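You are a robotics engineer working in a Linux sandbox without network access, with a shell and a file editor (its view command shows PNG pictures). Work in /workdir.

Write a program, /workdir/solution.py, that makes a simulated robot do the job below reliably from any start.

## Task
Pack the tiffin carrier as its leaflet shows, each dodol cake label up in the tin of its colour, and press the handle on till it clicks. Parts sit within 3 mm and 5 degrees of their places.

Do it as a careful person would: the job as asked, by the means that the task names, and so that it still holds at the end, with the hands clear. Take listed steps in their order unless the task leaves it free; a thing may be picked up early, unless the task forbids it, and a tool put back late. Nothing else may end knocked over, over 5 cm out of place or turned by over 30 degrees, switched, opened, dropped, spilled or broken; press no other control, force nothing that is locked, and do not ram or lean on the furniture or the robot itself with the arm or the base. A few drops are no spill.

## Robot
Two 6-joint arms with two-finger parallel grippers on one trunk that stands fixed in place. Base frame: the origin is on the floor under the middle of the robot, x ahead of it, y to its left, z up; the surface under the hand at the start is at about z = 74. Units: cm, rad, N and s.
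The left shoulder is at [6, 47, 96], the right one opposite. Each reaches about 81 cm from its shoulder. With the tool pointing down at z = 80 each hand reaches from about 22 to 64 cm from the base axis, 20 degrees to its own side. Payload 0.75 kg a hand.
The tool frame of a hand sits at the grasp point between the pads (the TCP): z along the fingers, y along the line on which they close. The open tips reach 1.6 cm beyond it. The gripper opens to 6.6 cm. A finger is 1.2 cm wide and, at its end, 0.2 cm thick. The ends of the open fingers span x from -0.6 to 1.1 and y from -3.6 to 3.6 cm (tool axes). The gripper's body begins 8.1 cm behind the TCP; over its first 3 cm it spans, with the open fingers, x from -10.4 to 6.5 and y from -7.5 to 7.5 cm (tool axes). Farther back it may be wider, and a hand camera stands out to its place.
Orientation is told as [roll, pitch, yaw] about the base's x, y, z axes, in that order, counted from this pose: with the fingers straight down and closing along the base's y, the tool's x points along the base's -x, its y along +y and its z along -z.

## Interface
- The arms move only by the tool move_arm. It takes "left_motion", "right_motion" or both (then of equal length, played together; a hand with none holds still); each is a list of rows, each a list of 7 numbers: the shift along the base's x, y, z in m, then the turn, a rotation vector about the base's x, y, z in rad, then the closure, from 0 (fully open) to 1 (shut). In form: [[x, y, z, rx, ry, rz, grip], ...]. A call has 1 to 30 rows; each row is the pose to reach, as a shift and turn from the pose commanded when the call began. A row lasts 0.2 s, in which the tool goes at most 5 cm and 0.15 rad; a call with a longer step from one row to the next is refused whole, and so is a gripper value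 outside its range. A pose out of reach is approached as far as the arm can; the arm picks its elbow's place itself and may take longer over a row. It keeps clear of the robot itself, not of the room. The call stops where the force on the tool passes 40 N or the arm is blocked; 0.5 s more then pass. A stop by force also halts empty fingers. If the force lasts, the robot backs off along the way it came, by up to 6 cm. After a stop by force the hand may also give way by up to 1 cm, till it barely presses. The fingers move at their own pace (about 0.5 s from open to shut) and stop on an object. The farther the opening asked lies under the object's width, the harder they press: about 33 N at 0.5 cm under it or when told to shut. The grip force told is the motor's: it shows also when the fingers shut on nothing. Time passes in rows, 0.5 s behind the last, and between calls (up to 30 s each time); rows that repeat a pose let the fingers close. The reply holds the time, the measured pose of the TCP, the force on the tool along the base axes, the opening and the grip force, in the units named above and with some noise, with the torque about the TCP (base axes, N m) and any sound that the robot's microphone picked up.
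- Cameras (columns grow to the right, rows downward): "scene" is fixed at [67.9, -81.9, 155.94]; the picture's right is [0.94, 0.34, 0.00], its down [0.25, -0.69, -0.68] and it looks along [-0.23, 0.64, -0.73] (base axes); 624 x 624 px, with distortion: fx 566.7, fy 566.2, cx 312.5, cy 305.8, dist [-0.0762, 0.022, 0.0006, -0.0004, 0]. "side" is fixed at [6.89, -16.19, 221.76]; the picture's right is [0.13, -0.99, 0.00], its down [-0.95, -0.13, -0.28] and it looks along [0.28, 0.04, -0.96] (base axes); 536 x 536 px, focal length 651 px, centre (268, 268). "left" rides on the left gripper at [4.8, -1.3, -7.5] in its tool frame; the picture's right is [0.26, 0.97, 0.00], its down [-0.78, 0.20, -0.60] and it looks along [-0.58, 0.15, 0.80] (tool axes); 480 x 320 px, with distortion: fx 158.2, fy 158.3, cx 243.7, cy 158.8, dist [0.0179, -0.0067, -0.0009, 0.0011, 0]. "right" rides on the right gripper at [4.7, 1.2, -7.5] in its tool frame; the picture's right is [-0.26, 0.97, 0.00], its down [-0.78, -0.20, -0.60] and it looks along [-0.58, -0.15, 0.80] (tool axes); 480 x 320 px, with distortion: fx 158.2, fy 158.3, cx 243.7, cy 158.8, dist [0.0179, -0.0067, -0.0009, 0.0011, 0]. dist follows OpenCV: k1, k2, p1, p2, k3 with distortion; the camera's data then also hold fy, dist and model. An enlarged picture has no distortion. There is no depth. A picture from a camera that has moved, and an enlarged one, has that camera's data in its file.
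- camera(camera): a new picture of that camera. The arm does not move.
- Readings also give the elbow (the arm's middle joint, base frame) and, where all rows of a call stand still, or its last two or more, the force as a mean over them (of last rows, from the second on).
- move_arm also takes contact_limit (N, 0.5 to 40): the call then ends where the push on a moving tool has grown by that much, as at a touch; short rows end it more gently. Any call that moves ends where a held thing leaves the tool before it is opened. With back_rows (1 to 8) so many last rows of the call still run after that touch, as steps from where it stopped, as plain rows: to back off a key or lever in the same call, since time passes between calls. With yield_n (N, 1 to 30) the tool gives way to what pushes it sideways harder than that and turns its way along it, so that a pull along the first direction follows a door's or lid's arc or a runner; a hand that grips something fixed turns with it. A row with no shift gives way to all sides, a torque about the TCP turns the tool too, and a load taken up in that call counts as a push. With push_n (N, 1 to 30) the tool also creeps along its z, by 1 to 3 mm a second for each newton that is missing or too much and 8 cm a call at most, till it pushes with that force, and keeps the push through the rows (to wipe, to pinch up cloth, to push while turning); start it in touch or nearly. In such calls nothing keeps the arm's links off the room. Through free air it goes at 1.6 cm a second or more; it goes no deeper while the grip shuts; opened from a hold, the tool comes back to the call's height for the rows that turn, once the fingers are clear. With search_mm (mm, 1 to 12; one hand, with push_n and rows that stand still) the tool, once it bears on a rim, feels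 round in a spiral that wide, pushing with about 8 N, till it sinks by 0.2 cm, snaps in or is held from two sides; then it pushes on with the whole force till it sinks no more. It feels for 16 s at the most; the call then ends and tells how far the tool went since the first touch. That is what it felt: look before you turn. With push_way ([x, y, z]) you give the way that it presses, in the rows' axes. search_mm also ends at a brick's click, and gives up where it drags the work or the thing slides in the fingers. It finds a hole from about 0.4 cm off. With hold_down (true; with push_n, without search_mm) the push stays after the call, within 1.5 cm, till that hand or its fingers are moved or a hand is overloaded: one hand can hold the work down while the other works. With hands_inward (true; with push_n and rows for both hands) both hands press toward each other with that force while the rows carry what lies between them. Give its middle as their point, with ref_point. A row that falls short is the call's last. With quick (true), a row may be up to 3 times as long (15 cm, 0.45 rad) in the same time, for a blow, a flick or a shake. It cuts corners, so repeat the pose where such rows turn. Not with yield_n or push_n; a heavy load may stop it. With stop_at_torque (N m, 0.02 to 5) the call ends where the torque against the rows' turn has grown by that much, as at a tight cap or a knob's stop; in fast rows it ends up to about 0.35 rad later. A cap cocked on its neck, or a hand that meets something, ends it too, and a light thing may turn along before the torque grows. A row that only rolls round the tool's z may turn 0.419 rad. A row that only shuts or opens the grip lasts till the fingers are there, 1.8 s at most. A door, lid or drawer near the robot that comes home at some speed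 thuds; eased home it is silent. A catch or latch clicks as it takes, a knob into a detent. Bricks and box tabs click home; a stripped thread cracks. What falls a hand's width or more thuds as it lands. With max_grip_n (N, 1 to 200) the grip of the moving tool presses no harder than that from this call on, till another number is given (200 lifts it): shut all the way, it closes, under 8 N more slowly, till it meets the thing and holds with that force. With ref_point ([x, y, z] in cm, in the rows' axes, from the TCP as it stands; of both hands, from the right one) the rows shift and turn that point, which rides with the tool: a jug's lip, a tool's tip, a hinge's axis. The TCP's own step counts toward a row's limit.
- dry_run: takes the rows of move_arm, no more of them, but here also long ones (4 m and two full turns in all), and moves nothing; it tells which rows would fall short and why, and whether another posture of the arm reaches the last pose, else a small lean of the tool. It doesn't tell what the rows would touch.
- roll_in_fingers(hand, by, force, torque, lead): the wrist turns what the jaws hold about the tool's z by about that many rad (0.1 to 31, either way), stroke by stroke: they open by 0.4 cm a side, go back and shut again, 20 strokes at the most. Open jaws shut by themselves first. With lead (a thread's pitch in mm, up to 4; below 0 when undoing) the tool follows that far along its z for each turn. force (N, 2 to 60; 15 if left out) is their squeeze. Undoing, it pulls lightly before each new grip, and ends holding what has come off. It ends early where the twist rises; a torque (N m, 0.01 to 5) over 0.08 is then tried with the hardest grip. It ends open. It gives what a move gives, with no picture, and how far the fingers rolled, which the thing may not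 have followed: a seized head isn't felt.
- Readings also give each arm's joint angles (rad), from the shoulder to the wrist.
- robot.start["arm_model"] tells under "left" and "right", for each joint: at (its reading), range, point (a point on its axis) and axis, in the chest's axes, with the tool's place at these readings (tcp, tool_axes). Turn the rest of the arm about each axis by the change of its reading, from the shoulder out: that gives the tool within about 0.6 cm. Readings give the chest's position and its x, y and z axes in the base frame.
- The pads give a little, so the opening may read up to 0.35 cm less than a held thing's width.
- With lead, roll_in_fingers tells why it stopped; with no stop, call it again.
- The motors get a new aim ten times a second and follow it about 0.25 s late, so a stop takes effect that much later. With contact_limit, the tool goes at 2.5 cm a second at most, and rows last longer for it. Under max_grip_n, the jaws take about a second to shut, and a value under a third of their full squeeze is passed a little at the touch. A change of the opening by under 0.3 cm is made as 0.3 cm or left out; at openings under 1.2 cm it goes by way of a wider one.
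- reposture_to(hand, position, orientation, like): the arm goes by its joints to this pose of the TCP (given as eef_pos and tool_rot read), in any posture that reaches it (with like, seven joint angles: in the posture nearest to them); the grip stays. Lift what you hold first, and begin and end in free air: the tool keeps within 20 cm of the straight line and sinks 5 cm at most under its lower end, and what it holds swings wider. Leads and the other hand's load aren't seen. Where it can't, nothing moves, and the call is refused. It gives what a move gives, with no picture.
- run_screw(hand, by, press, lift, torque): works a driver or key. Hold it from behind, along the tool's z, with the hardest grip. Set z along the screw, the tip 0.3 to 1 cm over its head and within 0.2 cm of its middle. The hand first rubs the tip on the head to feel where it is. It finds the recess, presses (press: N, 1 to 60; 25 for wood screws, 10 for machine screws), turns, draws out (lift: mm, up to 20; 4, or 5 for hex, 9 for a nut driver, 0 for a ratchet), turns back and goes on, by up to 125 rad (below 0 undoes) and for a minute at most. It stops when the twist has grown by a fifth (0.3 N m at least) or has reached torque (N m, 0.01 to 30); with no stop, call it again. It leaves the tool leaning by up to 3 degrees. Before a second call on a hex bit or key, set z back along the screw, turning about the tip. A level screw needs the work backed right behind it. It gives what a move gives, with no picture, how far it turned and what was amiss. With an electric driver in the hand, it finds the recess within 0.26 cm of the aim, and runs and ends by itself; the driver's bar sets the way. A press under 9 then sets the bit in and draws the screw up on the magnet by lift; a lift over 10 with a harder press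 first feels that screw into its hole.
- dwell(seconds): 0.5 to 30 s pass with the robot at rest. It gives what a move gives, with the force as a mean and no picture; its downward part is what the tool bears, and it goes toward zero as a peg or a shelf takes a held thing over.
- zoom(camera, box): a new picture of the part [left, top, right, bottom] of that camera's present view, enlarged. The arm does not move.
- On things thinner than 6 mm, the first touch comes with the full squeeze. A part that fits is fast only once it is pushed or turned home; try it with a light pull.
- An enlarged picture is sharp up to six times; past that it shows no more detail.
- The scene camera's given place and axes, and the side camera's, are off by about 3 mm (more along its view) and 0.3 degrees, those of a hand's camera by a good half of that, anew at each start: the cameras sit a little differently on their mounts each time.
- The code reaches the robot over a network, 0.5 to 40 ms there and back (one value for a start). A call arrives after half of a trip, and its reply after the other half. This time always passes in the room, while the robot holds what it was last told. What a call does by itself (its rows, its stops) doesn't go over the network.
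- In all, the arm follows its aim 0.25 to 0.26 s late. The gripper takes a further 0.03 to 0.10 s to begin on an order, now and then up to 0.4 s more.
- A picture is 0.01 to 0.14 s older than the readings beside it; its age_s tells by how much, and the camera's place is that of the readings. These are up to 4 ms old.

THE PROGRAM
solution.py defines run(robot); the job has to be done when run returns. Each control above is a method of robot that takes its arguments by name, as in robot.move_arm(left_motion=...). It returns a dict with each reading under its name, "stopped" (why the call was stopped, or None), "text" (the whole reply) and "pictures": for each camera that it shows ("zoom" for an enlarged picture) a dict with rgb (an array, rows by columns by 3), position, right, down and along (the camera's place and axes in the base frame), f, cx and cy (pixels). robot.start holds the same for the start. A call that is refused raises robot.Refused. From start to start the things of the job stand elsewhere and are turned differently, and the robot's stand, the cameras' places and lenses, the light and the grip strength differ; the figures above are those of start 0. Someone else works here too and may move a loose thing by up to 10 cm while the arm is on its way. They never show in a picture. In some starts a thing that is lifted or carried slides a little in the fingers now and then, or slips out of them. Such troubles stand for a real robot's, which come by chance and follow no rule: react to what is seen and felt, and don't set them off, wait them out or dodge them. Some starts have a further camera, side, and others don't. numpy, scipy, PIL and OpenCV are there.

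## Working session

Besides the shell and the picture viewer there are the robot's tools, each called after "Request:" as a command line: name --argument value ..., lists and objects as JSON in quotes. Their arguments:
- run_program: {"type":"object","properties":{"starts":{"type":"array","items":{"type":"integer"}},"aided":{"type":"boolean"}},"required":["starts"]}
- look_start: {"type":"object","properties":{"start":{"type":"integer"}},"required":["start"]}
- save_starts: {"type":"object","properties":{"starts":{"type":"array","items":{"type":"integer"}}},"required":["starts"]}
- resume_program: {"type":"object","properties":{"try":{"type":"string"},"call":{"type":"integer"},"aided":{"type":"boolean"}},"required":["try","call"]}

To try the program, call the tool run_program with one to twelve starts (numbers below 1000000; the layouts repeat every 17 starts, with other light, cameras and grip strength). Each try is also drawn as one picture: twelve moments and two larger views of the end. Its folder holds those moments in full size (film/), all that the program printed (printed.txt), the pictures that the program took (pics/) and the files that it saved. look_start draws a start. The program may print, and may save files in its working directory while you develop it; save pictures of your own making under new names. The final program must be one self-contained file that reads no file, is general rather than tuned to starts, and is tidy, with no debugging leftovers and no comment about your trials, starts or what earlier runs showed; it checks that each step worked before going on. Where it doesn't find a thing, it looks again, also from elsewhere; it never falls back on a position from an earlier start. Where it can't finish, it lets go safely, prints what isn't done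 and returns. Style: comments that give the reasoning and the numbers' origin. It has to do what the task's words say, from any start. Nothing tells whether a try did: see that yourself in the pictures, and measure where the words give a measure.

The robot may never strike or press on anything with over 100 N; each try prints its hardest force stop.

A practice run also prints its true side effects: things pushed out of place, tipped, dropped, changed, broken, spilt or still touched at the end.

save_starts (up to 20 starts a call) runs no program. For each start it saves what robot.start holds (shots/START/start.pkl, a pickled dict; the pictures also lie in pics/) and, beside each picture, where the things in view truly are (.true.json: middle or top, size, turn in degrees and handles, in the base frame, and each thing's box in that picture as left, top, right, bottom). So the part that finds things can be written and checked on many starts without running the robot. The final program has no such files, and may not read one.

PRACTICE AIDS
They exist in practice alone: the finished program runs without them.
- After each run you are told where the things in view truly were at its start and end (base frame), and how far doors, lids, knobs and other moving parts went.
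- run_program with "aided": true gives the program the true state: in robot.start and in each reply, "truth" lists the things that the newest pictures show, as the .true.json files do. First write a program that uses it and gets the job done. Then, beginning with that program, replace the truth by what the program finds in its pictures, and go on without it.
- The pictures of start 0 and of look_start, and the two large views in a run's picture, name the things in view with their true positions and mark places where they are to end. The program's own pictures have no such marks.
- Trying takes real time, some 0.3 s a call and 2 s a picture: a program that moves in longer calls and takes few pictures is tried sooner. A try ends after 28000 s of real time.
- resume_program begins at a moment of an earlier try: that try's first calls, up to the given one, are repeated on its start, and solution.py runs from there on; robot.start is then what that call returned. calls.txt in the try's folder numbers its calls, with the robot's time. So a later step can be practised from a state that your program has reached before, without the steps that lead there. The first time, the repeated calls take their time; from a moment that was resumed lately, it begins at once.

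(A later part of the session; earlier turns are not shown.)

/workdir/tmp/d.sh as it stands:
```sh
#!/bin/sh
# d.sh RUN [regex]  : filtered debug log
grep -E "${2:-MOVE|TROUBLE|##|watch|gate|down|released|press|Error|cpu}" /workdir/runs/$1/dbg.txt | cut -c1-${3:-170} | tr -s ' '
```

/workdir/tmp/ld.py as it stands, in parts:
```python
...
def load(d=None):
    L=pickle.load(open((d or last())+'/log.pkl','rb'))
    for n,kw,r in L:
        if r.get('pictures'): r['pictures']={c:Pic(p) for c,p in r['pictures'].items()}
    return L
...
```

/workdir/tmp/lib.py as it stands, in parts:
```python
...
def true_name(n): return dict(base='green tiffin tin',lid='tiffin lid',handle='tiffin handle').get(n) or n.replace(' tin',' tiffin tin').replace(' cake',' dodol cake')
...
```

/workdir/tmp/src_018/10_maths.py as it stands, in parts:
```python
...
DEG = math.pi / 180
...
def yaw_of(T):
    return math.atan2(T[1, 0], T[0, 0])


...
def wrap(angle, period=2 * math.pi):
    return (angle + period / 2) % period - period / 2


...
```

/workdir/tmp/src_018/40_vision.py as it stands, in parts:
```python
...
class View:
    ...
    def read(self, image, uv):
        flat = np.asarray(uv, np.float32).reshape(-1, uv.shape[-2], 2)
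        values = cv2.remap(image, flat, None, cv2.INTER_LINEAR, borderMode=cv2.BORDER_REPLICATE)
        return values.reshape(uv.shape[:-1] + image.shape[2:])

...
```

```bash
cd /workdir; cat src/40_vision.py; cat src/60_cell.py
```

```text
# ----------------------------------------------------------------------------
# Seeing: fitting the shapes' edges to the edges in pictures
# ----------------------------------------------------------------------------

def doubts(across, height, tilt, spin):
    """Standard deviations of a pose: shifts along, then turns about the base's axes."""
    return np.array([across, across, height, tilt, tilt, spin])


SURE = doubts(1e-3, 1e-3, 1e-5, 1e-5)
# Fixed draws from a normal distribution, to spread trial poses over a doubt.
DRAWS = np.vstack([np.zeros(6), np.random.default_rng(0).normal(size=(399, 6))])


class Body:
    """A shape at a pose T, believed beforehand to lie within doubt of prior."""

    def __init__(self, shape, T, doubt=SURE):
        self.shape, self.T, self.prior, self.doubt = shape, T, T, doubt


class View:
    """An undistorted picture. T, in doubt like a body's pose, is the pose of what
    carries the camera: the tool for a hand's camera, else the camera itself."""

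    def __init__(self, picture, doubt=SURE, tool=None):
        told = camera_pose(picture)
        self.T = self.prior = told if tool is None else tool
        self.mount, self.doubt = inverse(self.T) @ told, doubt
        self.f, self.centre = picture["f"], np.array([picture["cx"], picture["cy"]])
        self.rgb = np.asarray(picture["rgb"], np.float32)
        self.size = np.array(self.rgb.shape[1::-1])
        self.screens = []  # (shape, the body or view whose pose it has or None for this view, margin)
        # The root evens out contrast between dark and light surroundings. Colour is
        # tripled, as wood on wood differs in little else, and smoothed more, being grainier.
        root = np.sqrt(self.rgb / 255 + 0.01)
        self.image = (cv2.GaussianBlur(root, (0, 0), 0.7)
                      + 2 * cv2.GaussianBlur(root - root.mean(2, keepdims=True), (0, 0), 1.3))
        self.cache = {}

    @property
    def camera(self):
        return self.T @ self.mount

    def project(self, points):
        C = self.camera
        c = (points - C[:3, 3]) @ C[:3, :3]
        return self.centre + self.f * c[..., :2] / np.maximum(c[..., 2:], 0.1)

    def scale(self, point):
        """Pixels to a centimetre near point."""
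        return self.f / max(moved(inverse(self.camera), point)[2], 1.0)

    def from_above(self, middle, reach, scale=8.0):
        """The picture as if the camera looked straight down at the square round middle.

        In it, a thing that is moved over the table keeps its size and nearly its outline.
        """
        eye, size = self.camera[:3, 3], int(2 * reach * scale)
        centre = size / 2 + scale * (eye - middle)[:2] * [1, -1]
        square = corners([-reach, reach], [-reach, reach], [0]) / 4 + middle
        warp = cv2.getPerspectiveTransform(
            np.float32(self.project(square)), np.float32(size / 2 + scale * (square - middle)[:, :2] * [1, -1]))
        rgb = cv2.warpPerspective(self.rgb, warp, (size, size), borderMode=cv2.BORDER_REPLICATE)
        return View(dict(rgb=rgb, position=eye, right=X, down=-Y, along=-Z, f=scale * (eye - middle)[2],
                         cx=centre[0], cy=centre[1]))

    def behind(self, bodies):
        """The same view, told of bodies that may hide things in it."""
        view = copy.copy(self)
        view.screens = self.screens + [(body.shape, body, 0.08) for body in bodies]
        return view

    def shows(self, points, own=None):
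        """Which points are in the picture and behind no screen but the body own."""
        uv = self.project(points)
        seen = np.all((uv > 2) & (uv < self.size - 3), -1)
        for shape, owner, margin in self.screens:
            if (owner or self) is not own:
                back = inverse((owner or self).T)
                seen &= ~shape.hides(moved(back, points), moved(back, self.camera[:3, 3]), margin)
        return seen

    def read(self, image, uv):
        flat = np.asarray(uv, np.float32).reshape(-1, uv.shape[-2], 2)
        values = cv2.remap(image, flat, None, cv2.INTER_LINEAR, borderMode=cv2.BORDER_REPLICATE)
        return values.reshape(uv.shape[:-1] + image.shape[2:])

    def slope(self, blur):
        """The colours' slopes along both picture axes at this blur, and a faint edge's slope."""
        blur = round(2 * max(blur, 0.8)) / 2
        if blur not in self.cache:
            smooth = cv2.GaussianBlur(self.image, (0, 0), blur)
            dx, dy = (cv2.Sobel(smooth, cv2.CV_32F, *k, scale=1 / 8) for k in ((1, 0), (0, 1)))
            grain = np.median(np.hypot(dx[::4, ::4], dy[::4, ::4]).sum(2))
            self.cache[blur] = dx, dy, max(2.5 * grain, 0.02 / blur)
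        return self.cache[blur]

    def strength(self, uv, normals, signs, blur):
        """0..1: how much of an edge lies at uv across the normals, lighter where signs say."""
        dx, dy, faint = self.slope(blur)
        return edge_strength(self.read(dx, uv), self.read(dy, uv), normals, signs, faint)

    def strength_maps(self, step, border):
        """The strength at every step-th pixel, for 16 normals with a sign and 8 without."""
        if (step, border) not in self.cache:
            dx, dy, faint = self.slope(0.6 * step)
            maps = [edge_strength(dx[::step, ::step], dy[::step, ::step],
                                  np.float32(heading(k * math.pi / 8)[:2]), np.float32(k < 16), faint)
                    for k in range(24)]
            self.cache[step, border] = np.pad(np.float32(maps), ((0, 0), (border, border + 1), (border, border + 1)))
        return self.cache[step, border]

    def outline(self, body, keyed=None):
        """The body's edge samples that show: their points, pixels, normals and signs."""
        T = body.T
        s, seen = body.shape.edges(moved(inverse(T), self.camera[:3, 3]))
        s = s[seen if keyed is None else seen & ((s[:, 12] > 0) == keyed)]
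        s = s[self.shows(moved(T, s[:, :3]), body)]
        points = moved(T, s[:, :3])
        uv = self.project(points)
        tangents = unit(self.project(points + 0.01 * s[:, 3:6] @ T[:3, :3].T) - uv)
        normals = tangents[:, ::-1] * [1, -1]
        lighter = self.project(points + 0.01 * s[:, 6:9] @ T[:3, :3].T) - uv
        return points, uv, normals, np.sign((lighter * normals).sum(1).round(9))

    def rates(self, points, normals, pivot):
        """Pixels by which points cross their edges for each of six motions about pivot."""
        C = self.camera
        c = (points - C[:3, 3]) @ C[:3, :3]
        across = (np.c_[normals, -(normals * c[:, :2]).sum(1) / c[:, 2]] * self.f / c[:, 2:]) @ C[:3, :3].T
        return np.c_[across, np.cross(points - pivot, across)]

    def colour(self, points, own):
        """Hue (degrees), saturation and value of the median colour at those points of the body own that show."""
        points = moved(own.T, points)
        seen = self.shows(points, own)
        rgb = np.median(self.read(self.rgb, self.project(points[seen] if seen.any() else points)), 0) / 255
        return cv2.cvtColor(np.float32([[rgb]]), cv2.COLOR_RGB2HSV)[0, 0]


def edge_strength(dx, dy, normals, signs, faint):
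    """Slope across an edge counts for it and slope along it against it; it saturates past faint."""
    across = dx * normals[..., :1] + dy * normals[..., 1:]
    along = dy * normals[..., :1] - dx * normals[..., 1:]
    ones = np.ones(3, np.float32)
    size = (np.where(signs == 0, np.abs(across) @ ones, signs * (across @ ones)) - np.abs(along) @ ones).clip(0)
    return size / (size + faint)


def strengths(view, body):
    _, uv, normals, signs = view.outline(body)
    return view.strength(uv, normals, signs, 1.0) if len(uv) else np.zeros(0)


def match(view, body):
    """0..1: the mean edge strength under the body's outline; little if little of it shows."""
    found = strengths(view, body)
    return found.sum() / (len(found) + 10)


def edge_offsets(view, body, reach):
    """For each edge sample: its point, normal, the offset (px) to the picture's edge, a weight."""
    points, uv, normals, signs = view.outline(body)
    if len(uv) == 0:
        return points, normals, np.zeros(0), np.zeros(0)
    reach = max(reach * view.scale(body.T[:3, 3]), 2.0)
    ticks = np.linspace(-reach, reach, 21)
    profile = view.strength(uv[:, None] + ticks[:, None] * normals[:, None], normals[:, None],
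                            signs[:, None], reach / 8)
    left, mid, right = profile[:, :-2], profile[:, 1:-1], profile[:, 2:]
    merit = mid * ((mid > left) & (mid >= right)) * np.exp(-1.5 * (ticks[1:-1] / reach) ** 2)
    best = (np.arange(len(uv)), merit.argmax(1))
    fine = 0.5 * (left[best] - right[best]) / np.minimum(left[best] - 2 * mid[best] + right[best], -1e-6)
    return (points, normals, ticks[1:-1][best[1]] + fine.clip(-0.5, 0.5) * (ticks[1] - ticks[0]),
            mid[best] ** 2 * (merit[best] > 0))


def adjust(views, bodies, reach=0.3, rounds=6):
    """Fit bodies and cameras together by least squares on the edge offsets.

    Edges are sought within reach cm at first and ever nearer after. The priors
    hold whatever the pictures leave open.
    """
    free = [*views, *bodies]
    stiffness = np.diag(np.concatenate([k.doubt for k in free]) ** -2.0)
    for span in np.geomspace(reach, 0.1, rounds):
        rows, offsets, weights, widths = [], [], [], []
        for v, view in enumerate(views):
            for b, body in enumerate(bodies, len(views)):
                points, normals, offset, weight = edge_offsets(view, body, span)
                J = np.zeros((len(points), len(free), 6))
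                J[:, b] = view.rates(points, normals, body.T[:3, 3])
                J[:, v] = -view.rates(points, normals, view.T[:3, 3])
                rows.append(J.reshape(len(points), 6 * len(free)))
                offsets.append(offset)
                weights.append(weight)
                widths.append(np.full(len(points), max(0.35 * span * view.scale(body.T[:3, 3]), 0.7)))
        J, offset, weight, width = (np.concatenate(k) for k in (rows, offsets, weights, widths))
        pull = np.concatenate([difference(k.T, k.prior) for k in free])
        d = 0 * pull
        for _ in range(4):
            # Edge errors are far from independent, hence twice the width as their deviation.
            w = weight / (1 + ((offset - J @ d) / width) ** 2) ** 2 / (2 * width) ** 2
            d = np.linalg.solve(J.T @ (w[:, None] * J) + stiffness, J.T @ (w * offset) + stiffness @ pull)
        for k, step in zip(free, d.reshape(-1, 6)):
            k.T = nudged(k.T, step)


def scan(view, body, poses, reach, grain=0.15, keyed=None, apart=None):
    """Try each of poses at every shift across the line of sight, up to reach cm in steps of grain.

    Gives (score, pose) pairs, the best first: one for each of poses or, with
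    apart, one for each place that is the best within so many cm.
    """
    start, scale = body.T, view.scale(body.T[:3, 3])
    step = max(2, round(grain * scale))
    border = 4 * math.ceil(reach * scale / step / 4)
    maps, width = view.strength_maps(step, border), 2 * border + 1
    scores = np.zeros((len(poses), width, width), np.float32)
    for score, body.T in zip(scores, poses):
        _, uv, normals, signs = view.outline(body, keyed)
        sector = np.round(np.arctan2(normals[:, 1], normals[:, 0]) * 8 / math.pi).astype(int)
        sector = np.where(signs == 0, 16 + sector % 8, (sector + 8 * (signs < 0)) % 16)
        picks = np.c_[sector, np.round(uv / step).astype(int)][::1 + len(uv) // 200]
        for k, u, v in picks:
            score += maps[k, v:v + width, u:u + width]
        score /= len(picks) + 10
    body.T = start
    if apart is None:
        peaks = [(k, *divmod(score.argmax(), width)) for k, score in enumerate(scores)]
    else:
        best = scores.max(0)
        tops = np.argwhere((best == ndimage.maximum_filter(best, round(2 * apart * scale / step))) & (best > 0.1))
        peaks = [(scores[:, v, u].argmax(), v, u) for v, u in tops]
    peaks.sort(key=lambda peak: -scores[peak])
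    return [(scores[k, v, u], shifted(poses[k], view.camera[:3, :2] @ [u - border, v - border] * step / scale))
            for k, v, u in peaks]


def seek(view, body, doubt, reach, trials=60):
    """The score and the pose, within about doubt of the body's, that suit this one picture best.

    Edge fits stick at wrong edges a few millimetres off, so the most promising
    of many trial poses are fitted, and then poses close to the best of these.
    """
    kept = body.T, body.prior, body.doubt, view.T, view.prior, view.doubt
    guess, view.prior, view.doubt, body.doubt = body.T, view.T, SURE, doubt
    poses, fits = [nudged(guess, d * doubt) for d in DRAWS[:trials]], []
    for grain, count in ((0.2, 4), (0.1, 3)):
        for _, T in scan(view, body, poses, reach, grain)[:count]:
            body.T, body.prior = T, pose(guess[:3, :3], T[:3, 3])
            adjust([view], [body])
            unlikely = ((difference(guess, body.T) / doubt)[3:] ** 2).sum()
            fits.append((match(view, body) - 0.003 * unlikely, body.T))
        best = max(fits, key=lambda fit: fit[0])
        poses, reach = [nudged(best[1], 0.4 * d * doubt) for d in DRAWS[:1 + trials // 2]], min(reach, 0.8)
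    body.T, body.prior, body.doubt, view.T, view.prior, view.doubt = kept
    return best


def spins(view, body, span, count):
    """Turns of the body about its own axis, up to span and 8 degrees apart, that best suit its keyed edges."""
    start, found = body.T, []
    for _, T in scan(view, body, [spun(start, a) for a in np.arange(-span, span, 2 * DEG)], 0.4, 0.1, keyed=True):
        angle = spin_between(start, T)
        if all(abs(wrap(angle - other, math.pi)) > 8 * DEG for other in found):
            found.append(angle)
    return found[:count]




# ----------------------------------------------------------------------------
# What is known of the table, and the looks that keep it up to date
# ----------------------------------------------------------------------------

# Three overlapping squares cover all of the table that either arm can pick from.
TILES, TILE_REACH = corners([49], (-42, -2, 38), [TABLE]), 26
CAMERA_DOUBT = doubts(0.4, 0.5, 0.35 * DEG, 0.35 * DEG)  # "off by about 3 mm and 0.3 degrees"
TOOL_DOUBT = doubts(0.6, 0.6, 3 * DEG, 3 * DEG)  # "some millimetres and mostly 2 to 6 degrees"


class Cell:
    def __init__(self, robot):
        self.robot = robot
        self.left, self.right = self.arms = [Arm(robot, hand) for hand in ("left", "right")]
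        self.left.other, self.right.other = self.right, self.left
        self.cameras = [camera for camera in ("scene", "side") if camera in robot.start["pictures"]]
        self.corrections = {camera: np.eye(4) for camera in self.cameras}  # of their told poses
        self.parts = {}  # the loose parts, and "base" for the carrier as far as it is packed
        self.boards, self.packed, self.area = [], (), None
        self.misses = []  # (kind, place) where a close look showed no such part
        self.failures = []  # (name, arm, tool pose) of the grasps that led to trouble

    @property
    def carrier(self):
        return self.parts["base"]

    @property
    def missing(self):
        return [name for name in ("base", *SEATS) if name not in self.parts and name not in self.packed]

    def heights(self, points, grow=0.0):
        """The height of the surface under points, were the boards larger by grow all round."""
        height = np.full(points.shape[:-1], TABLE)
        for board in self.boards:
            height += BOARD[2] * (np.abs(moved(inverse(board), points)[..., :2]) < BOARD[:2] + grow).all(-1)
        return height

    def floor(self, points, margin):
        """The height of the surface under each set of points; NaN if a board's edge comes within margin."""
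        low = self.heights(points, -margin).min(-1)
        return np.where(self.heights(points, margin).max(-1) > low, np.nan, low)

    def mark_area(self):
        """Only the boards and the strip between them are known to be table with nothing else on it."""
        known = [moved(board, board_shape().cloud) for board in self.boards]
        if len(known) < 2:
            known += [part.points for part in self.parts.values()]
        if known:
            self.area = ConvexHull(np.vstack(known)[:, :2]).equations

    def beyond(self, points):
        """How far points stand out of the known area, away from the robot or to its sides.

        The leaflet begins 4.5 cm or more behind the boards and leans back by 27 degrees.
        """
        sides = self.area[self.area[:, 0] > -0.5]
        return (points[..., :2] @ sides[:, :2].T + sides[:, 2]).max(-1) - 3 - 0.4 * (points[..., 2] - TABLE)

    def enlarge(self, camera, C, points, margin):
        """A picture of points with margin cm round them, by a camera that is thought to be at C."""
        whole = self.robot.start["pictures"][camera]
        size = np.array(whole["rgb"].shape[1::-1])
        c = moved(inverse(C), points)
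        uv = whole["f"] * c[:, :2] / c[:, 2:].clip(1) + [whole["cx"], whole["cy"]]
        extent = np.ptp(uv, axis=0) + 2 * margin * whole["f"] / max(c[:, 2].mean(), 1)
        half = size / 2 * np.clip((extent / size).max(), 0.18, 1)  # it is sharp up to six times
        middle = np.clip((uv.min(0) + uv.max(0)) / 2, half, size - half)
        return self.robot.zoom(camera=camera, box=[int(k) for k in (*(middle - half), *(middle + half))])[
            "pictures"]["zoom"]

    def screened(self, view, points):
        """The view, told of the parts that may hide some of points."""
        aim, eye = points.mean(0), view.camera[:3, 3]
        radius = norm(points - aim, axis=1).max() + 2
        return view.behind(part for part in self.parts.values() if from_segment(part.points, aim, eye).min() < radius)

    def fixed_view(self, camera, points, margin):
        view = View(self.enlarge(camera, camera_pose(self.robot.start["pictures"][camera]), points, margin))
        view.T = view.prior = view.T @ self.corrections[camera]
        return view.behind(arm.body for arm in self.arms)

    def hand_view(self, arm, points, margin, doubt=TOOL_DOUBT):
        view = View(self.enlarge(arm.hand, arm.tool @ arm.mount, points, margin), doubt, arm.read)
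        view.T = view.prior = arm.tool
        view.screens.append((finger_shape(round(arm.opening, 1)), None, 0.15))
        return view

    def settled(self, part, eye, grow):
        """The pose in which part comes to rest from lying flat at a board's height, on its line of sight from eye.

        Of all tilts and lifts that take its footprint clear of the surface, that one leaves its centre of mass lowest.
        """
        sight, foot = (eye - part.middle) / (eye - part.middle)[2], part.middle - Z * part.sizes.rest
        T = part.flat(foot + sight * (TABLE + BOARD[2] - foot[2]), yaw_of(part.T))
        for _ in range(5):
            points, middle = moved(T, part.footprint), moved(T, part.centre)
            levers = (np.vstack([moved(T, Z * part.sizes.mass), points]) - middle) * [1, 1, 0] + Z
            *slope, lift = linprog(levers[0], -levers[1:], points[:, 2] - self.heights(points, grow),
                                   bounds=[(-0.4, 0.4), (-0.4, 0.4), (None, None)]).x
            T = pose(swing(Z, Z - [*slope, 0]), middle + lift * sight) @ shifted(T, -middle)
        return T

    def ground(self, view, part):
        """Fit a lying part to a view, and give its score.

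        A board's edge may prop it. Its place by that edge is known to 4 mm, which may leave two ways
        to lie; the picture decides between them, and overrules both if it is clearly against them.
        """
        free, eye = part.T, view.camera[:3, 3]
        score, T = rest_on(view, part, free[2, 3] + (self.heights(part.points) - part.points[:, 2]).max(), 0.3, 0.1)
        fits, tried = [(score - 0.08, T)], []
        for grow in (0, -0.4, 0.4):
            part.T = free
            part.T = self.settled(part, eye, grow)
            if all(norm(difference(T, part.T)[3:]) > 5 * DEG for T in tried):
                tried.append(part.T)
                if norm(difference(free, part.T)[3:]) > 3 * DEG:
                    part.T = seek(view, part, part.doubts(0.1, 0.02), 1.2, 8)[1]
                    part.T = self.settled(part, eye, grow)
                score, T = rest_on(view, part, part.T[2, 3], 0.05, 0.005)
                fits.append((score - 0.04 * abs(grow), T))
        score, part.T = max(fits, key=lambda fit: fit[0])
        part.level = norm(difference(part.flat(part.middle, yaw_of(part.T)), part.T)[3:]) < 2 * DEG
        return score

    def find_boards(self):
        """Find the boards, and fit the fixed cameras to them: as told, the two disagree by up to 3 cm."""
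        views, boards = [self.fixed_view(camera, TILES, TILE_REACH) for camera in self.cameras], []
        found = sorted((lead for view in views for lead in board_leads(view)), key=lambda lead: -lead[0])
        for T in self.boards + [T for _, T in found]:
            if len(boards) < 2 and all(norm((T - board.T)[:3, 3]) > 2 * BOARD[0] for board in boards):
                known = len(boards) < len(self.boards)
                boards.append(Body(board_shape(), T, SURE if known else doubts(3.0, 0.01, 1e-5, 0.1)))
        if not boards:
            return
        for view in views:
            view.doubt = CAMERA_DOUBT
        adjust(views, boards, 3.0, 12)
        #D dbg(f"boards {[[round(float(match(v,b)),2) for v in views] for b in boards]}")
        self.boards += [board.T for board in boards[len(self.boards):] if max(match(view, board) for view in views) > 0.45]
        for camera, view in zip(self.cameras, views):
            self.corrections[camera] = self.corrections[camera] @ inverse(view.prior) @ view.T


    def examine(self, view, part, reach):
        """Fit a lying part to a view. Gives its score, and the names that its colours allow with their costs."""
        view = self.screened(view, part.points)
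        _, part.T = find(view, part, reach, spin=0 if part.sighted else math.pi / 2)
        score = self.ground(view, part)
        return score * min(1, 2.5 * view.shows(part.points, part).mean()), name_costs(view, part)

    def candidates(self, kind, looks, taken):
        """(score, part, name costs) for the places in looks that may hold a part of this kind, the best first."""
        shape, found = carrier_shape(self.packed) if kind == "base" else KINDS[kind].shape, []
        for view, middle, reach in looks:
            leading = [Part(kind, T) for _, T in leads(view, middle, reach, kind, shape.plain if kind == "tin" else shape)]
            for part in [part for part in leading if not any(map(part.overlaps, taken))][:5]:
                part.shape = shape
                score, costs = self.examine(view, part, 1.0)
                misses = sum(k == kind and norm((p - part.middle)[:2]) < 3 for k, p in self.misses)
                #D dbg_lead(part, score, costs, view)
                found.append((score - 0.1 * misses, part, costs))
        return sorted(found, key=lambda lead: -lead[0])

    def search(self, looks):
        """Find missing parts in looks, each a view with the middle and reach of what it shows.

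        Large things come first, as their edges mimic the small ones; and a tin passes for
        the base more easily than the base for a tin.
        """
        taken = list(self.parts.values())
        for kind in ("tin", "base", "lid", "cake", "handle"):
            names, things = [name for name in self.missing if name.endswith(kind)], {}
            for score, part, costs in self.candidates(kind, looks, taken) if names else ():
                if score > KINDS[kind].least and costs.keys() & names and not any(map(part.overlaps, taken)):
                    things.setdefault(next(filter(part.overlaps, things), part), []).append(costs)
            for part, name in zip(things, best_names(list(things.values())[:len(names)], names)):
                taken.append(part)
                if name:
                    part.name, self.parts[name] = name, part

    def track(self, part, views):
        """Refresh a part's pose from the first of views that has it in sight; False if it doesn't show there."""
        before, level = part.T, part.level
        view = next((view for view in views
                     if self.screened(view, part.points).shows(part.points, part).mean() > 0.6), None)
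        if view is None:
            return True
        score, costs = self.examine(view, part, 1.5)
        #D dbg_track(part, costs, score)
        if (costs and part.name not in costs) or score < part.sizes.least + 0.1 * (not costs):
            part.T, part.level = before, level
            return False
        if part.keyed and part.sighted:  # the hands' cameras tell its turn better
            part.T = spun(part.T, spin_between(part.T, before))
        part.surveyed = True
        return True

    def tiles(self, camera):
        return [(self.fixed_view(camera, middle[None], TILE_REACH + 1), middle, TILE_REACH) for middle in TILES]

    def survey(self):
        """With both arms parked: see that each part is where it was, and find those that aren't.

        The scene camera's slant shows colours and tilts best; the side camera is asked for what it can't see.
        """
        self.parts = {name: part for name, part in self.parts.items() if not part.lost}
        tiles, unseen = functools.cache(self.tiles), []
        if not self.boards:
            self.find_boards()
        for part in list(self.parts.values()):
            nearest = norm(TILES - part.middle, axis=1).argmin()
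            if not self.track(part, (tiles(camera)[nearest][0] for camera in self.cameras)):
                unseen.append(self.parts.pop(part.name))
        if self.missing:
            self.search([look for camera in self.cameras for look in tiles(camera)])
        for part in unseen:  # these cameras' word counts only against parts that they showed before
            if not part.surveyed:
                self.parts.setdefault(part.name, part)
        self.mark_area()
        #D dbg_parts(self, "survey")
```

```bash
cd /workdir; sh tmp/d.sh 018_start106 "MOVE|TROUBLE|watch|gate|down|released|hold|sight|grasp slid" 130 | awk '$1>=190 && $1<=450' | head -90
```

```text
194 hold yellow tin 0.65 d=(-0.39 0.04 0.12|0.0 -0.4 1.0) vs[0.4 0.3 -0.2 t1/0 y-4]
196 hold yellow tin 0.67 d=(-0.04 0.04 0.02|-0.3 0.2 -2.4) vs[-0.1 0.2 0.2 t2/2 y-2]
207 MOVE yellow tin right final=True lean=0 level=True [44.2 -5.8 78.5] -> [ 54.6 -32.6 83.3] vs[0.2 0.4 0.1 t0/0 y-4]
211 sight yellow tin 0.70 d=(-0.21 -0.37 -0.14|-0.1 -0.4 -0.4)
213 sight yellow tin 0.70 d=(0.07 -0.07 -0.03|0.0 -0.0 0.1)
220 hold yellow tin 0.69 d=(-0.09 -0.16 0.07|-0.7 -0.2 -3.0) vs[0.2 0.3 -0.1 t1/1 y-1]
220 grasp slid 0.10 swung 3
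225 watch [54 37 35 67] 1 dt=0.56 rel[-0.02 -0.20 0.02 t1/0 y-13]
225 grasp slid 0.16 swung 3
228 watch [54 37 44 65] 1 dt=0.37 rel[0.06 -0.26 -0.07 t1/0 y-12]
228 gate 0 h=17.9 0.46 0.03 t1.1 c0.2
231 watch [55 36 45 66] 2 dt=0.13 rel[0.02 -0.08 0.02 t1/0 y-11]
231 gate 0 h=17.9 0.30 0.12 t0.2 c0.2
235 watch [57 38 49 68] 3 dt=0.06 rel[-0.06 -0.08 -0.05 t0/0 y-12]
235 gate 1 h=14.7 0.04 0.10 t0.2 c0.3
238 watch [58 37 53 70] 4 dt=0.12 rel[-0.12 0.00 -0.05 t0/0 y-12]
238 gate 2 h=13.5 0.12 0.10 t0.4 c0.2
242 watch [58 37 54 69] 0 dt=0.07 rel[-0.13 0.15 -0.04 t1/0 y-11]
242 gate 2 h=13.5 0.07 0.01 t0.2 c0.2
245 watch [60 42 49 69] 1 dt=0.17 rel[0.01 0.01 -0.13 t9/0 y-13]
245 gate 3 h=11.7 0.48 0.49 t9.8 c0.2
249 watch [59 36 40 70] 1 dt=0.10 rel[-0.15 0.17 0.02 t1/0 y-13]
249 gate 2 h=13.5 0.09 -0.23 t1.4 c0.2
252 watch [62 36 41 69] 1 dt=0.14 rel[-0.14 0.01 -0.01 t6/0 y-13]
252 gate 3 h=11.7 0.15 0.93 t6.2 c0.2
259 watch [59 32 41 71] 1 dt=0.23 rel[-0.30 0.03 0.05 t1/0 y-14]
259 gate 2 h=13.5 0.23 0.00 t0.2 c0.2
263 watch [58 29 42 70] 3 dt=0.09 rel[-0.23 -0.06 0.07 t1/0 y-14]
263 gate 2 h=13.5 0.17 0.02 t0.9 c0.2
267 watch [58 32 46 71] 3 dt=0.05 rel[-0.31 -0.02 0.06 t2/0 y-15]
267 gate 2 h=13.5 0.10 0.21 t0.1 c0.2
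270 watch [63 32 49 67] 1 dt=0.30 rel[-0.04 0.05 -0.03 t9/0 y-14]
270 gate 3 h=11.7 0.10 0.60 t7.8 c0.2
280 watch [59 26 50 71] 3 dt=0.29 rel[-0.05 0.07 0.27 t24/0 y-15]
280 gate 2 h=13.5 2.06 1.71 t25.1 c0.3
290 watch [60 24 49 72] 2 dt=0.02 rel[-0.12 0.04 0.32 t23/0 y-14]
290 gate 2 h=13.5 2.22 1.38 t23.3 c0.4
300 watch [60 25 46 72] 0 dt=0.02 rel[-0.10 0.11 0.30 t22/0 y-14]
300 gate 2 h=13.5 2.17 1.48 t22.9 c0.2
310 watch [62 30 47 71] 0 dt=0.04 rel[-0.13 0.08 0.23 t23/1 y-13]
310 gate 2 h=13.5 2.25 1.20 t22.7 c0.5
320 watch [60 28 47 71] 2 dt=0.09 rel[-0.06 0.06 0.18 t23/0 y-13]
320 gate 2 h=13.5 2.28 1.35 t23.2 c0.5
330 watch [60 26 47 71] 0 dt=0.09 rel[-0.07 0.12 -0.01 t23/0 y-13]
330 gate 2 h=13.5 2.14 1.46 t23.2 c0.3
340 watch [60 25 45 71] 2 dt=0.07 rel[-0.07 0.10 -0.01 t22/0 y-13]
340 gate 2 h=13.5 2.19 1.47 t22.7 c0.3
350 watch [61 26 42 71] 3 dt=0.37 rel[-0.38 0.01 -0.31 t22/0 y-14]
350 gate 2 h=13.5 2.58 1.15 t23.9 c0.2
360 watch [60 28 44 70] 0 dt=0.08 rel[-0.42 0.07 -0.26 t21/0 y-13]
360 gate 2 h=13.5 2.25 1.42 t22.3 c0.2
370 watch [60 27 40 70] 1 dt=0.05 rel[-0.38 0.12 -0.34 t21/0 y-14]
370 gate 2 h=13.5 2.26 1.44 t22.7 c0.2
380 watch [60 27 42 70] 0 dt=0.02 rel[-0.37 0.03 -0.26 t21/0 y-13]
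380 gate 2 h=13.5 2.23 1.32 t22.4 c0.2
390 watch [60 29 45 70] 1 dt=0.03 rel[-0.41 0.05 -0.31 t21/0 y-14]
390 gate 2 h=13.5 2.08 1.37 t22.4 c0.2
400 watch [60 27 46 71] 4 dt=0.05 rel[-0.45 0.16 -0.23 t21/0 y-13]
400 gate 2 h=13.5 2.20 1.35 t22.5 c0.2
410 watch [60 29 43 71] 0 dt=0.06 rel[-0.50 0.22 -0.15 t21/0 y-13]
410 gate 2 h=13.5 2.18 1.43 t22.6 c0.2
420 watch [60 29 46 71] 1 dt=0.03 rel[-0.43 0.23 -0.21 t21/0 y-12]
420 gate 2 h=13.5 2.10 1.37 t22.5 c0.2
430 watch [60 26 42 71] 0 dt=0.10 rel[-0.48 0.24 -0.17 t21/0 y-12]
430 gate 2 h=13.5 2.23 1.41 t22.2 c0.2
430 TROUBLE the yellow tin does not line up with the carrier
435 hold yellow tin 0.71 d=(-0.05 -0.01 -0.06|-0.2 -0.2 -0.1) vs[0.2 0.1 0.1 t21/21 y-5]
445 MOVE yellow tin right final=True lean=0 level=True [44. -4.5 78.5] -> [ 54.1 -32.9 83.3] vs[0.2 0.4 0.1 t0/0 y-25]
449 sight yellow tin 0.72 d=(0.44 0.29 0.18|0.1 0.7 21.0)
449 TROUBLE the yellow tin is turned otherwise than the survey showed
```

```bash
cd /workdir; cat tmp/w.py | head -50; cat tmp/lib.py | head -60; cat tmp/tr.py; sed -n '/^def find/,/^def rest_on/p' src/50_survey.py; grep -n "^def \|^class " src/50_survey.py src/35_parts.py src/30_shapes.py
```

```text
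# w.py RUN call... : draws the watch fits
exec(open('/workdir/tmp/lib.py').read())
L=load('/workdir/runs/'+sys.argv[1]);ims=[];k=-1;Zs=[];packed=();names=[]
for n,kw,r in L:
    if n!='tag': k+=1
    if n=='zoom': Zs.append(r['pictures']['zoom'])
    if n=='tag' and 'packed' in kw: packed=kw['packed']
    if n=='tag' and kw['name']=='watch' and str(k) in sys.argv[2:]:
        c=Part('base',kw['carrier']);c.shape=carrier_shape(packed);p=Part(kw['pname'],kw['part'])
        for pic,C in((Zs[-2],kw['far']),(Zs[-1],kw['near'])):
            v=View(pic);v.T=C;v=v.behind([c,p]);ims.append(draw(v,[c,p],2));names.append(k)
show(ims,min(4,len(ims)),(330,400) if len(ims)>2 else (500,500),names=names)
import sys;sys.path.insert(0,'/workdir/tmp')
from ld import *
for f in sorted(glob.glob('/workdir/src/*.py')): exec(compile(open(f).read().replace('#D return','return'),f,'exec'))
def draw(view,bodies,s=2,crop=True):
    im=cv2.resize((255*(view.rgb/255)**.7).astype(np.uint8),None,fx=s,fy=s,interpolation=cv2.INTER_CUBIC);U=[]
    for b,col in zip(bodies,[(0,255,0),(255,0,255),(0,200,255),(255,120,0)]*3):
        _,uv,n,_=view.outline(b);U.append(uv)
        for p in uv: cv2.circle(im,tuple(np.round(((p+.5)*s-.5)*8).astype(int)),7,col,-1,cv2.LINE_AA,3)
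    U=np.vstack(U)
    if crop and len(U)>5:
        a=((U.min(0)-15)*s).astype(int).clip(0);b=((U.max(0)+15)*s).astype(int);im=im[a[1]:b[1],a[0]:b[0]]
    return im
def kind_of(n): return 'base' if n.startswith('green tiffin') else n.split()[-1]
def truth_of(L): return [kw['T'] for n,kw,r in L if n=='tag' and kw['name']=='truth'][0]
def true_name(n): return dict(base='green tiffin tin',lid='tiffin lid',handle='tiffin handle').get(n) or n.replace(' tin',' tiffin tin').replace(' cake',' dodol cake')
OFF=dict(base=-5.45,tin=2.25,cake=1.3,lid=-.8,handle=-2.45)
def versus(part,t):
    c=part.T[:3,3]-OFF[part.kind]*part.T[:3,2]
    return c-t['centre'],tilt_of(part.T)/DEG-t['tilt'],0 if part.round else wrap(yaw_of(part.T)/DEG-t['yaw'],180)
def dbg_lead(*a): pass
# tr.py RUN name from to : true place of a part relative to the base, call by call
exec(open('/workdir/tmp/lib.py').read())
L=[e for e in load('/workdir/runs/'+sys.argv[1]) if e[0]!='tag'];T={};nm=sys.argv[2];last=None
for i,(n,kw,r) in enumerate(L):
    T.update({t['name']:t for t in r.get('truth',[])})
    if int(sys.argv[3])<=i<=int(sys.argv[4]) and n!='zoom':
        t,b=T[true_name(nm)],T[true_name('base')];h='left' if 'left_motion' in kw else 'right'
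        d=np.array(t['centre'])-b['centre']+[0,0,5.45+OFF[nm.split()[-1]]-SEATS.get(nm,0)]
        print(i,h[0],len(kw.get(h+'_motion',[])),d.round(1),'t%d/%d'%(t['tilt'],b['tilt']),'o',r[h+'_opening'],r[h+'_finger_force'],np.round(r[h+'_eef_pos'],1),np.round(r[h+'_wrist_force']).astype(int))
def find(view, part, reach, angle=0.07, spin=0):
    """Seek part within reach of where it is thought to be: the score and the pose in this view.

    With spin, the turn of a tin or the base may be that far off. It is then also sought
    without its lugs or straps, and the likeliest turns are tried on that place.
    """
    fits = [seek(view, part, part.doubts(0.3, angle), reach)]
    if not (spin and part.keyed):
        return fits[0]
    start, shape, part.shape = part.T, part.shape, part.shape.plain
    _, plain = seek(view, part, doubts(0.3, 0.3, angle, 1e-5), reach)
    part.T, part.shape = plain, shape
    for turned in spins(view, part, spin, 3):
        part.T = spun(plain, turned)
        fits.append(seek(view, part, part.doubts(0.15, 0.03), 0.4, 12))
    # By its mean strength, a turn that hides the lugs would look best. So the edges' strength is
    # summed as far as it exceeds that of chance, and a turn costs up to 4 edge samples.
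    merits = []
    for _, part.T in fits:
        merits.append((strengths(view, part) - 0.25).sum() - 4 * min(abs(spin_between(start, part.T)) / 0.3, 1))
    part.T = start
    return fits[np.argmax(merits)]


def rest_on(view, part, height, doubt, tilt):
src/50_survey.py:12:class Part(Body):
src/50_survey.py:76:def lying_ways(kind):
src/50_survey.py:87:def leads(view, middle, reach, kind, shape):
src/50_survey.py:95:def board_leads(view):
src/50_survey.py:112:def colour_costs(colour, blend):
src/50_survey.py:128:def name_costs(view, part):
src/50_survey.py:154:def best_names(evidence, names):
src/50_survey.py:167:def find(view, part, reach, angle=0.07, spin=0):
src/50_survey.py:191:def rest_on(view, part, height, doubt, tilt):
src/35_parts.py:19:def bowl():
src/35_parts.py:32:def tin_shape():
src/35_parts.py:40:def base_shape():
src/35_parts.py:48:def cake_shape():
src/35_parts.py:61:def lid_shape():
src/35_parts.py:76:def carrier_shape(packed):
src/35_parts.py:85:def handle_shape():
src/35_parts.py:104:def gripper_shape(opening, side):
src/35_parts.py:123:def finger_shape(opening):
src/35_parts.py:130:def board_shape():
src/30_shapes.py:6:def corners(xs, ys, zs):
src/30_shapes.py:10:def circle(radius, z, count=16):
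src/30_shapes.py:14:class Solid:
src/30_shapes.py:36:class Wall:
src/30_shapes.py:60:class Shape:
```

```bash
cd /workdir; sh tmp/d.sh 018_start106 "MOVE|TROUBLE|sight|err=|hold|DONE" 130 | awk '$1<=225' | head -60
```

```text
 11 MOVE lid right final=False lean=0 level=True [ 45.4 -37.8 75.4] -> [ 38. -31.5 75.4] vs[0.2 0.3 0.0 t0/0 y0]
 15 sight lid 0.86 d=(-0.21 -0.44 -0.10|-0.0 -0.9 0.0)
 15 err=(0.18 0.21 0.10|0.1 0.8 -0.0) vs[0.0 0.1 -0.0 t0/0 y0]
 17 sight lid 0.84 d=(0.01 -0.04 0.03|0.1 0.1 -0.0)
 17 err=(0.17 0.23 0.07|-0.0 0.7 -0.0) vs[0.0 0.1 -0.0 t0/0 y0]
 23 hold lid 0.78 d=(0.01 -0.02 -0.10|0.2 0.1 -0.0) vs[0.0 0.2 0.1 t0/0 y0]
 25 hold lid 0.77 d=(-0.03 -0.02 0.01|0.1 0.0 -0.0) vs[0.1 0.0 0.0 t0/0 y0]
 35 MOVE green cake right final=False lean=0 level=True [ 57.2 -27.1 77.4] -> [ 38. -16.5 77.4] vs[0.2 0.4 -0.0 t0/0 y0]
 39 sight green cake 0.73 d=(-0.03 -0.24 -0.10|0.4 0.8 0.0)
 39 err=(0.13 0.24 0.10|1.2 0.1 -0.0) vs[0.2 0.4 -0.0 t0/0 y0]
 41 sight green cake 0.74 d=(-0.02 -0.17 -0.03|0.2 -0.2 0.0)
 41 err=(0.15 0.32 0.12|1.1 0.2 -0.0) vs[0.2 0.3 -0.0 t0/0 y0]
 47 hold green cake 0.71 d=(0.08 -0.03 0.04|1.7 -0.6 0.0) vs[0.1 0.2 0.0 t1/1 y0]
 49 hold green cake 0.68 d=(-0.01 0.02 -0.01|-0.1 -0.4 0.0) vs[0.2 0.1 -0.1 t2/1 y0]
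 58 MOVE base right final=False lean=20 level=True [49.4 1.1 78.5] -> [ 54.5 -33. 79.3] vs[0.1 0.4 0.1 t0/0 y-0]
 62 sight base 0.60 d=(0.16 -0.80 -0.27|1.9 -0.3 -1.7)
 62 err=(0.03 0.56 0.32|-1.2 0.2 1.8) vs[0.2 0.0 0.1 t0/0 y-0]
 64 sight base 0.65 d=(0.08 0.02 -0.01|0.4 -0.2 -3.6)
 64 err=(0.02 0.44 0.36|-1.7 0.4 4.0) vs[0.2 0.1 0.1 t0/0 y-1]
 70 hold base 0.66 d=(0.08 -0.26 -0.30|0.0 -0.3 0.3) vs[0.1 0.5 0.3 t19/19 y-1]
 72 hold base 0.62 d=(0.14 -0.05 0.05|0.5 0.0 -0.3) vs[-0.4 -0.0 -0.2 t2/2 y-5]
 83 MOVE green cake right final=True lean=0 level=True [ 37.9 -16.1 77.4] -> [ 54.8 -32.6 77.8] vs[0.1 0.4 -0.0 t0/0 y0]
 86 sight green cake 0.73 d=(-0.03 -0.22 -0.11|0.6 0.3 -0.0)
 86 err=(0.18 0.41 0.27|0.3 0.8 0.0) vs[0.1 0.2 -0.0 t0/0 y0]
 88 sight green cake 0.75 d=(0.09 -0.05 0.08|-0.1 0.4 -0.0)
 88 err=(0.13 0.43 0.17|0.5 0.5 0.0) vs[0.1 0.2 -0.0 t0/0 y0]
 94 hold green cake 0.70 d=(-0.01 -0.05 0.05|0.9 -0.4 0.0) vs[0.1 0.2 -0.1 t0/0 y0]
174 DONE green cake [0.11 0.21 0.29] true[0.2 0.0 0.0 t0]
182 MOVE yellow tin left final=False lean=27 level=True [59.5 30.8 79.3] -> [44. -6. 78.5] vs[0.2 0.5 0.1 t0/0 y-0]
186 sight yellow tin 0.77 d=(-0.44 -0.37 -0.04|-2.8 0.4 3.8)
186 err=(0.11 0.12 -0.16|3.0 -0.7 -2.7) vs[0.0 0.3 0.1 t0/0 y1]
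188 sight yellow tin 0.77 d=(0.01 0.01 -0.02|0.0 0.0 0.0)
188 err=(0.10 0.12 -0.13|2.9 -0.7 -2.7) vs[0.0 0.3 0.1 t0/0 y1]
194 hold yellow tin 0.65 d=(-0.39 0.04 0.12|0.0 -0.4 1.0) vs[0.4 0.3 -0.2 t1/0 y-4]
196 hold yellow tin 0.67 d=(-0.04 0.04 0.02|-0.3 0.2 -2.4) vs[-0.1 0.2 0.2 t2/2 y-2]
207 MOVE yellow tin right final=True lean=0 level=True [44.2 -5.8 78.5] -> [ 54.6 -32.6 83.3] vs[0.2 0.4 0.1 t0/0 y-4]
211 sight yellow tin 0.70 d=(-0.21 -0.37 -0.14|-0.1 -0.4 -0.4)
211 err=(0.27 0.54 0.37|0.3 0.9 0.5) vs[0.0 0.2 0.1 t0/0 y-4]
213 sight yellow tin 0.70 d=(0.07 -0.07 -0.03|0.0 -0.0 0.1)
213 err=(0.24 0.58 0.39|0.3 0.9 0.4) vs[0.1 0.2 0.1 t0/0 y-4]
220 hold yellow tin 0.69 d=(-0.09 -0.16 0.07|-0.7 -0.2 -3.0) vs[0.2 0.3 -0.1 t1/1 y-1]
```

```bash
cd /workdir; python tmp/w.py 018_start106 225 238; python - <<'E'
exec(open('/workdir/tmp/lib.py').read())
L=load('/workdir/runs/018_start106');k=-1
for n,kw,r in L:
    if n!='tag': k+=1
    if n=='tag' and kw['name']=='watch' and k<260:
        t=kw['truth'];b=t['green tiffin tin']
        p=t[true_name(kw['pname'])]
        print(k,kw['pname'],'carrier yaw err %.1f'%wrap(yaw_of(kw['carrier'])/DEG-b['yaw'],180),'part %.1f'%wrap(yaw_of(kw['part'])/DEG-p['yaw'],180), 'true',b['yaw'])
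    if n=='tag' and kw['name']=='survey' and k<260 and 'base' in kw['parts']:
        print(k,'survey base yaw err %.1f'%wrap(yaw_of(kw['parts']['base'])/DEG-kw['truth']['green tiffin tin']['yaw'],180))
E
```

```text
10 survey base yaw err 1.7
34 survey base yaw err -0.1
57 survey base yaw err -0.1
82 survey base yaw err -4.8
99 green cake carrier yaw err -14.4 part -54.8 true -144.0
103 green cake carrier yaw err -14.3 part -55.4 true -144.0
106 green cake carrier yaw err -14.2 part -54.8 true -144.0
109 green cake carrier yaw err -14.5 part -54.8 true -144.0
112 green cake carrier yaw err -14.5 part -55.1 true -144.0
116 green cake carrier yaw err -14.2 part -55.2 true -144.0
119 green cake carrier yaw err -13.8 part -54.8 true -144.0
122 green cake carrier yaw err -14.3 part -54.9 true -144.0
127 green cake carrier yaw err -14.4 part -55.3 true -144.0
132 green cake carrier yaw err -15.1 part -54.2 true -144.0
142 green cake carrier yaw err -15.4 part -54.2 true -144.0
147 green cake carrier yaw err -14.5 part -60.4 true -144.0
152 green cake carrier yaw err -14.9 part -59.5 true -144.0
158 green cake carrier yaw err -15.2 part -59.8 true -144.0
163 green cake carrier yaw err -15.4 part -58.9 true -144.0
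168 green cake carrier yaw err -15.3 part -59.4 true -144.0
173 green cake carrier yaw err -15.5 part -59.3 true -144.0
181 survey base yaw err -15.5
206 survey base yaw err -15.5
225 yellow tin carrier yaw err -0.8 part -13.7 true -144.0
228 yellow tin carrier yaw err -1.0 part -12.6 true -144.0
231 yellow tin carrier yaw err -1.0 part -12.5 true -144.0
235 yellow tin carrier yaw err -1.1 part -12.9 true -144.0
238 yellow tin carrier yaw err -1.0 part -12.9 true -144.0
242 yellow tin carrier yaw err -1.0 part -12.1 true -144.0
245 yellow tin carrier yaw err -0.6 part -13.5 true -145.0
249 yellow tin carrier yaw err -0.2 part -13.3 true -146.0
252 yellow tin carrier yaw err -0.8 part -13.7 true -146.0
259 yellow tin carrier yaw err 0.0 part -13.7 true -147.0
```

View /workdir/tmp/m1.png

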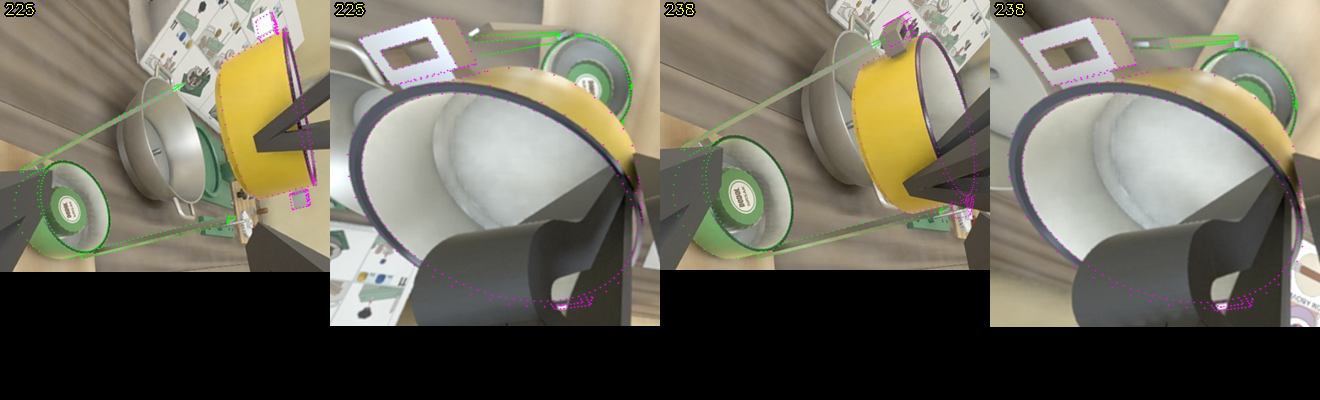

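```bash
cd /workdir; python tmp/w.py 018_start106 99; cat tmp/hw.py; cat tmp/mk.py | head -40; cat tmp/wl.py | head -60
```

```text
# hw.py RUN : replays every watch of a try with the present code (env KIND filters, V=1 lists all starts)
import os
exec(open('/workdir/tmp/lib.py').read().replace(".replace('#D return','return')",".replace('#D dbg_watch','dbg_watch')"));import time
L=load('/workdir/runs/'+sys.argv[1]);Zs=[]
class RB:
    start=L[0][2];q=[]
    def zoom(s,**kw): return dict(pictures=dict(zoom=s.q.pop(0)))
c=Packer(RB());k=-1;first=True;shut=False;rng=np.random.default_rng(int(os.environ.get('SEED',0)));R={};t0=time.time();last=None
SC=[]
def dbg_watch(free,poses,scores,fits):
    global sc,FITS;sc=scores;FITS=fits
for n,kw,r in L:
    if n!='tag': k+=1
    if n=='zoom': Zs.append(r['pictures']['zoom'])
    elif n=='move_arm':
        for a in c.arms: a.note(r)
        if 'right_motion' in kw: shut=kw['right_motion'][-1][6]==1
    elif n=='tag' and kw['name']=='survey':
        c.boards,c.packed=kw['boards'],kw['packed'];c.parts={m:Part(m,T) for m,T in kw['parts'].items()};c.carrier.shape=carrier_shape(c.packed);first=True;free=False
    elif n=='tag' and kw['name']=='watch' and os.environ.get('KIND','') in kw['pname']:
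        p=c.parts[kw['pname']];a=c.right
        if first:
            a.error=difference(a.read,kw['tool'])+rng.normal(size=6)*[.3,.3,.2,.015,.015,.01];c.left.error=np.zeros(6);a.hold=inverse(kw['tool'])@kw['part']
        if not shut and not free: p.T=upright(c.carrier.T[:3,3]+Z*SEATS[p.name],yaw_of(p.T));free=True
        a.load=None if free else p;a.carry();RB.q=Zs[-2:]
        try: c.watch(p,first)
        except Trouble as e: print(k,e);continue
        first=False;t,u=kw['truth'][true_name(p.name)],kw['truth'][true_name('base')]
        e=versus(p,t)[0]-versus(c.carrier,u)[0];R.setdefault(p.kind+'*'*free,[]).append([norm(e[:2]),abs(e[2]),abs(versus(p,t)[1]),abs(versus(p,t)[2]-versus(c.carrier,u)[2])*(not p.round)]);SC.append(sc)
        if norm(e[:2])>.22:
            print(k,p.name,'h%.0f'%(p.T[2,3]-c.carrier.T[2,3]-SEATS[p.name]),e.round(2),np.round(sc,2),end='; ')
            if os.environ.get('V'):
                print()
                for s_,P in FITS: print('    ',np.round(s_,2),round(sum(s_),2),(versus(Part(p.name,P[3]),t)[0]-versus(Part('base',P[2]),u)[0]).round(2))
print()
for m,v in R.items(): v=np.array(v);print(m,len(v),'rms',np.sqrt((v**2).mean(0)).round(2),'max',v.max(0).round(2))
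SC=np.array(SC);print('min carrier',SC[:,[0,2]].max(1).min().round(2),'part',SC[:,[1,3]].max(1).min().round(2),'mean',SC.mean(0),'%ds'%(time.time()-t0))
# mk.py RUN... : collects the watches into tmp/W/*.pkl
exec(open('/workdir/tmp/lib.py').read());import os
os.makedirs('/workdir/tmp/W',exist_ok=True)
for run in sys.argv[1:]:
    L=load('/workdir/runs/'+run);k=-1;Zs=[];packed=();out=[];o=6.6;shut=False;lo=6.6
    for n,kw,r in L:
        if n!='tag': k+=1
        if n=='zoom': Zs.append(r['pictures']['zoom'])
        if n=='move_arm':
            o,lo=r['right_opening'],r['left_opening'];last=r
            if 'right_motion' in kw: shut=kw['right_motion'][-1][6]==1
        if n=='tag' and 'packed' in kw: packed=kw['packed']
        if n=='tag' and kw['name']=='watch':
            out.append(dict(kw,run=run,call=k,packed=packed,pics=Zs[-2:],o=o,lo=lo,shut=shut,t=kw['truth'][true_name(kw['pname'])],u=kw['truth'][true_name('base')]))
    pickle.dump(out,open(f'/workdir/tmp/W/{run}.pkl','wb'))
exec(open('/workdir/tmp/lib.py').read());import time,os
def watches(runs,test):
    for run in runs:
        for w in pickle.load(open(f'/workdir/tmp/W/{run}.pkl','rb')):
            w['h']=w['part'][2,3]-w['carrier'][2,3]-SEATS[w['pname']]
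            if test(w): yield w
def setup(w):
    c=Part('base',w['carrier']);c.shape=carrier_shape(w['packed']);p=Part(w['pname'],w['part'])
    far=View(w['pics'][0],STILL,None);far.T=far.prior=w['far'];far.mount=np.eye(4)
    near=View(w['pics'][1],TOOL_DOUBT/2,None);near.T=near.prior=w['tool'];near.mount=inverse(w['tool'])@w['near']
    near.screens.append((finger_shape(round(w['o'],1)),None,.15))
    far,near=far.behind([c,p]),near.behind([c,p]);far.screens.append((gripper_shape(round(w['o'],1),-1),near,.2))
    c.prior,c.doubt=standing(c.T),doubts(.3,.05,.5*DEG,2*DEG);p.prior,p.doubt=p.T,p.doubts(.6,4*DEG)
    return far,near,c,p
def err(w,c,p):
    return versus(p,w['t'])[0]-versus(c,w['u'])[0]
```

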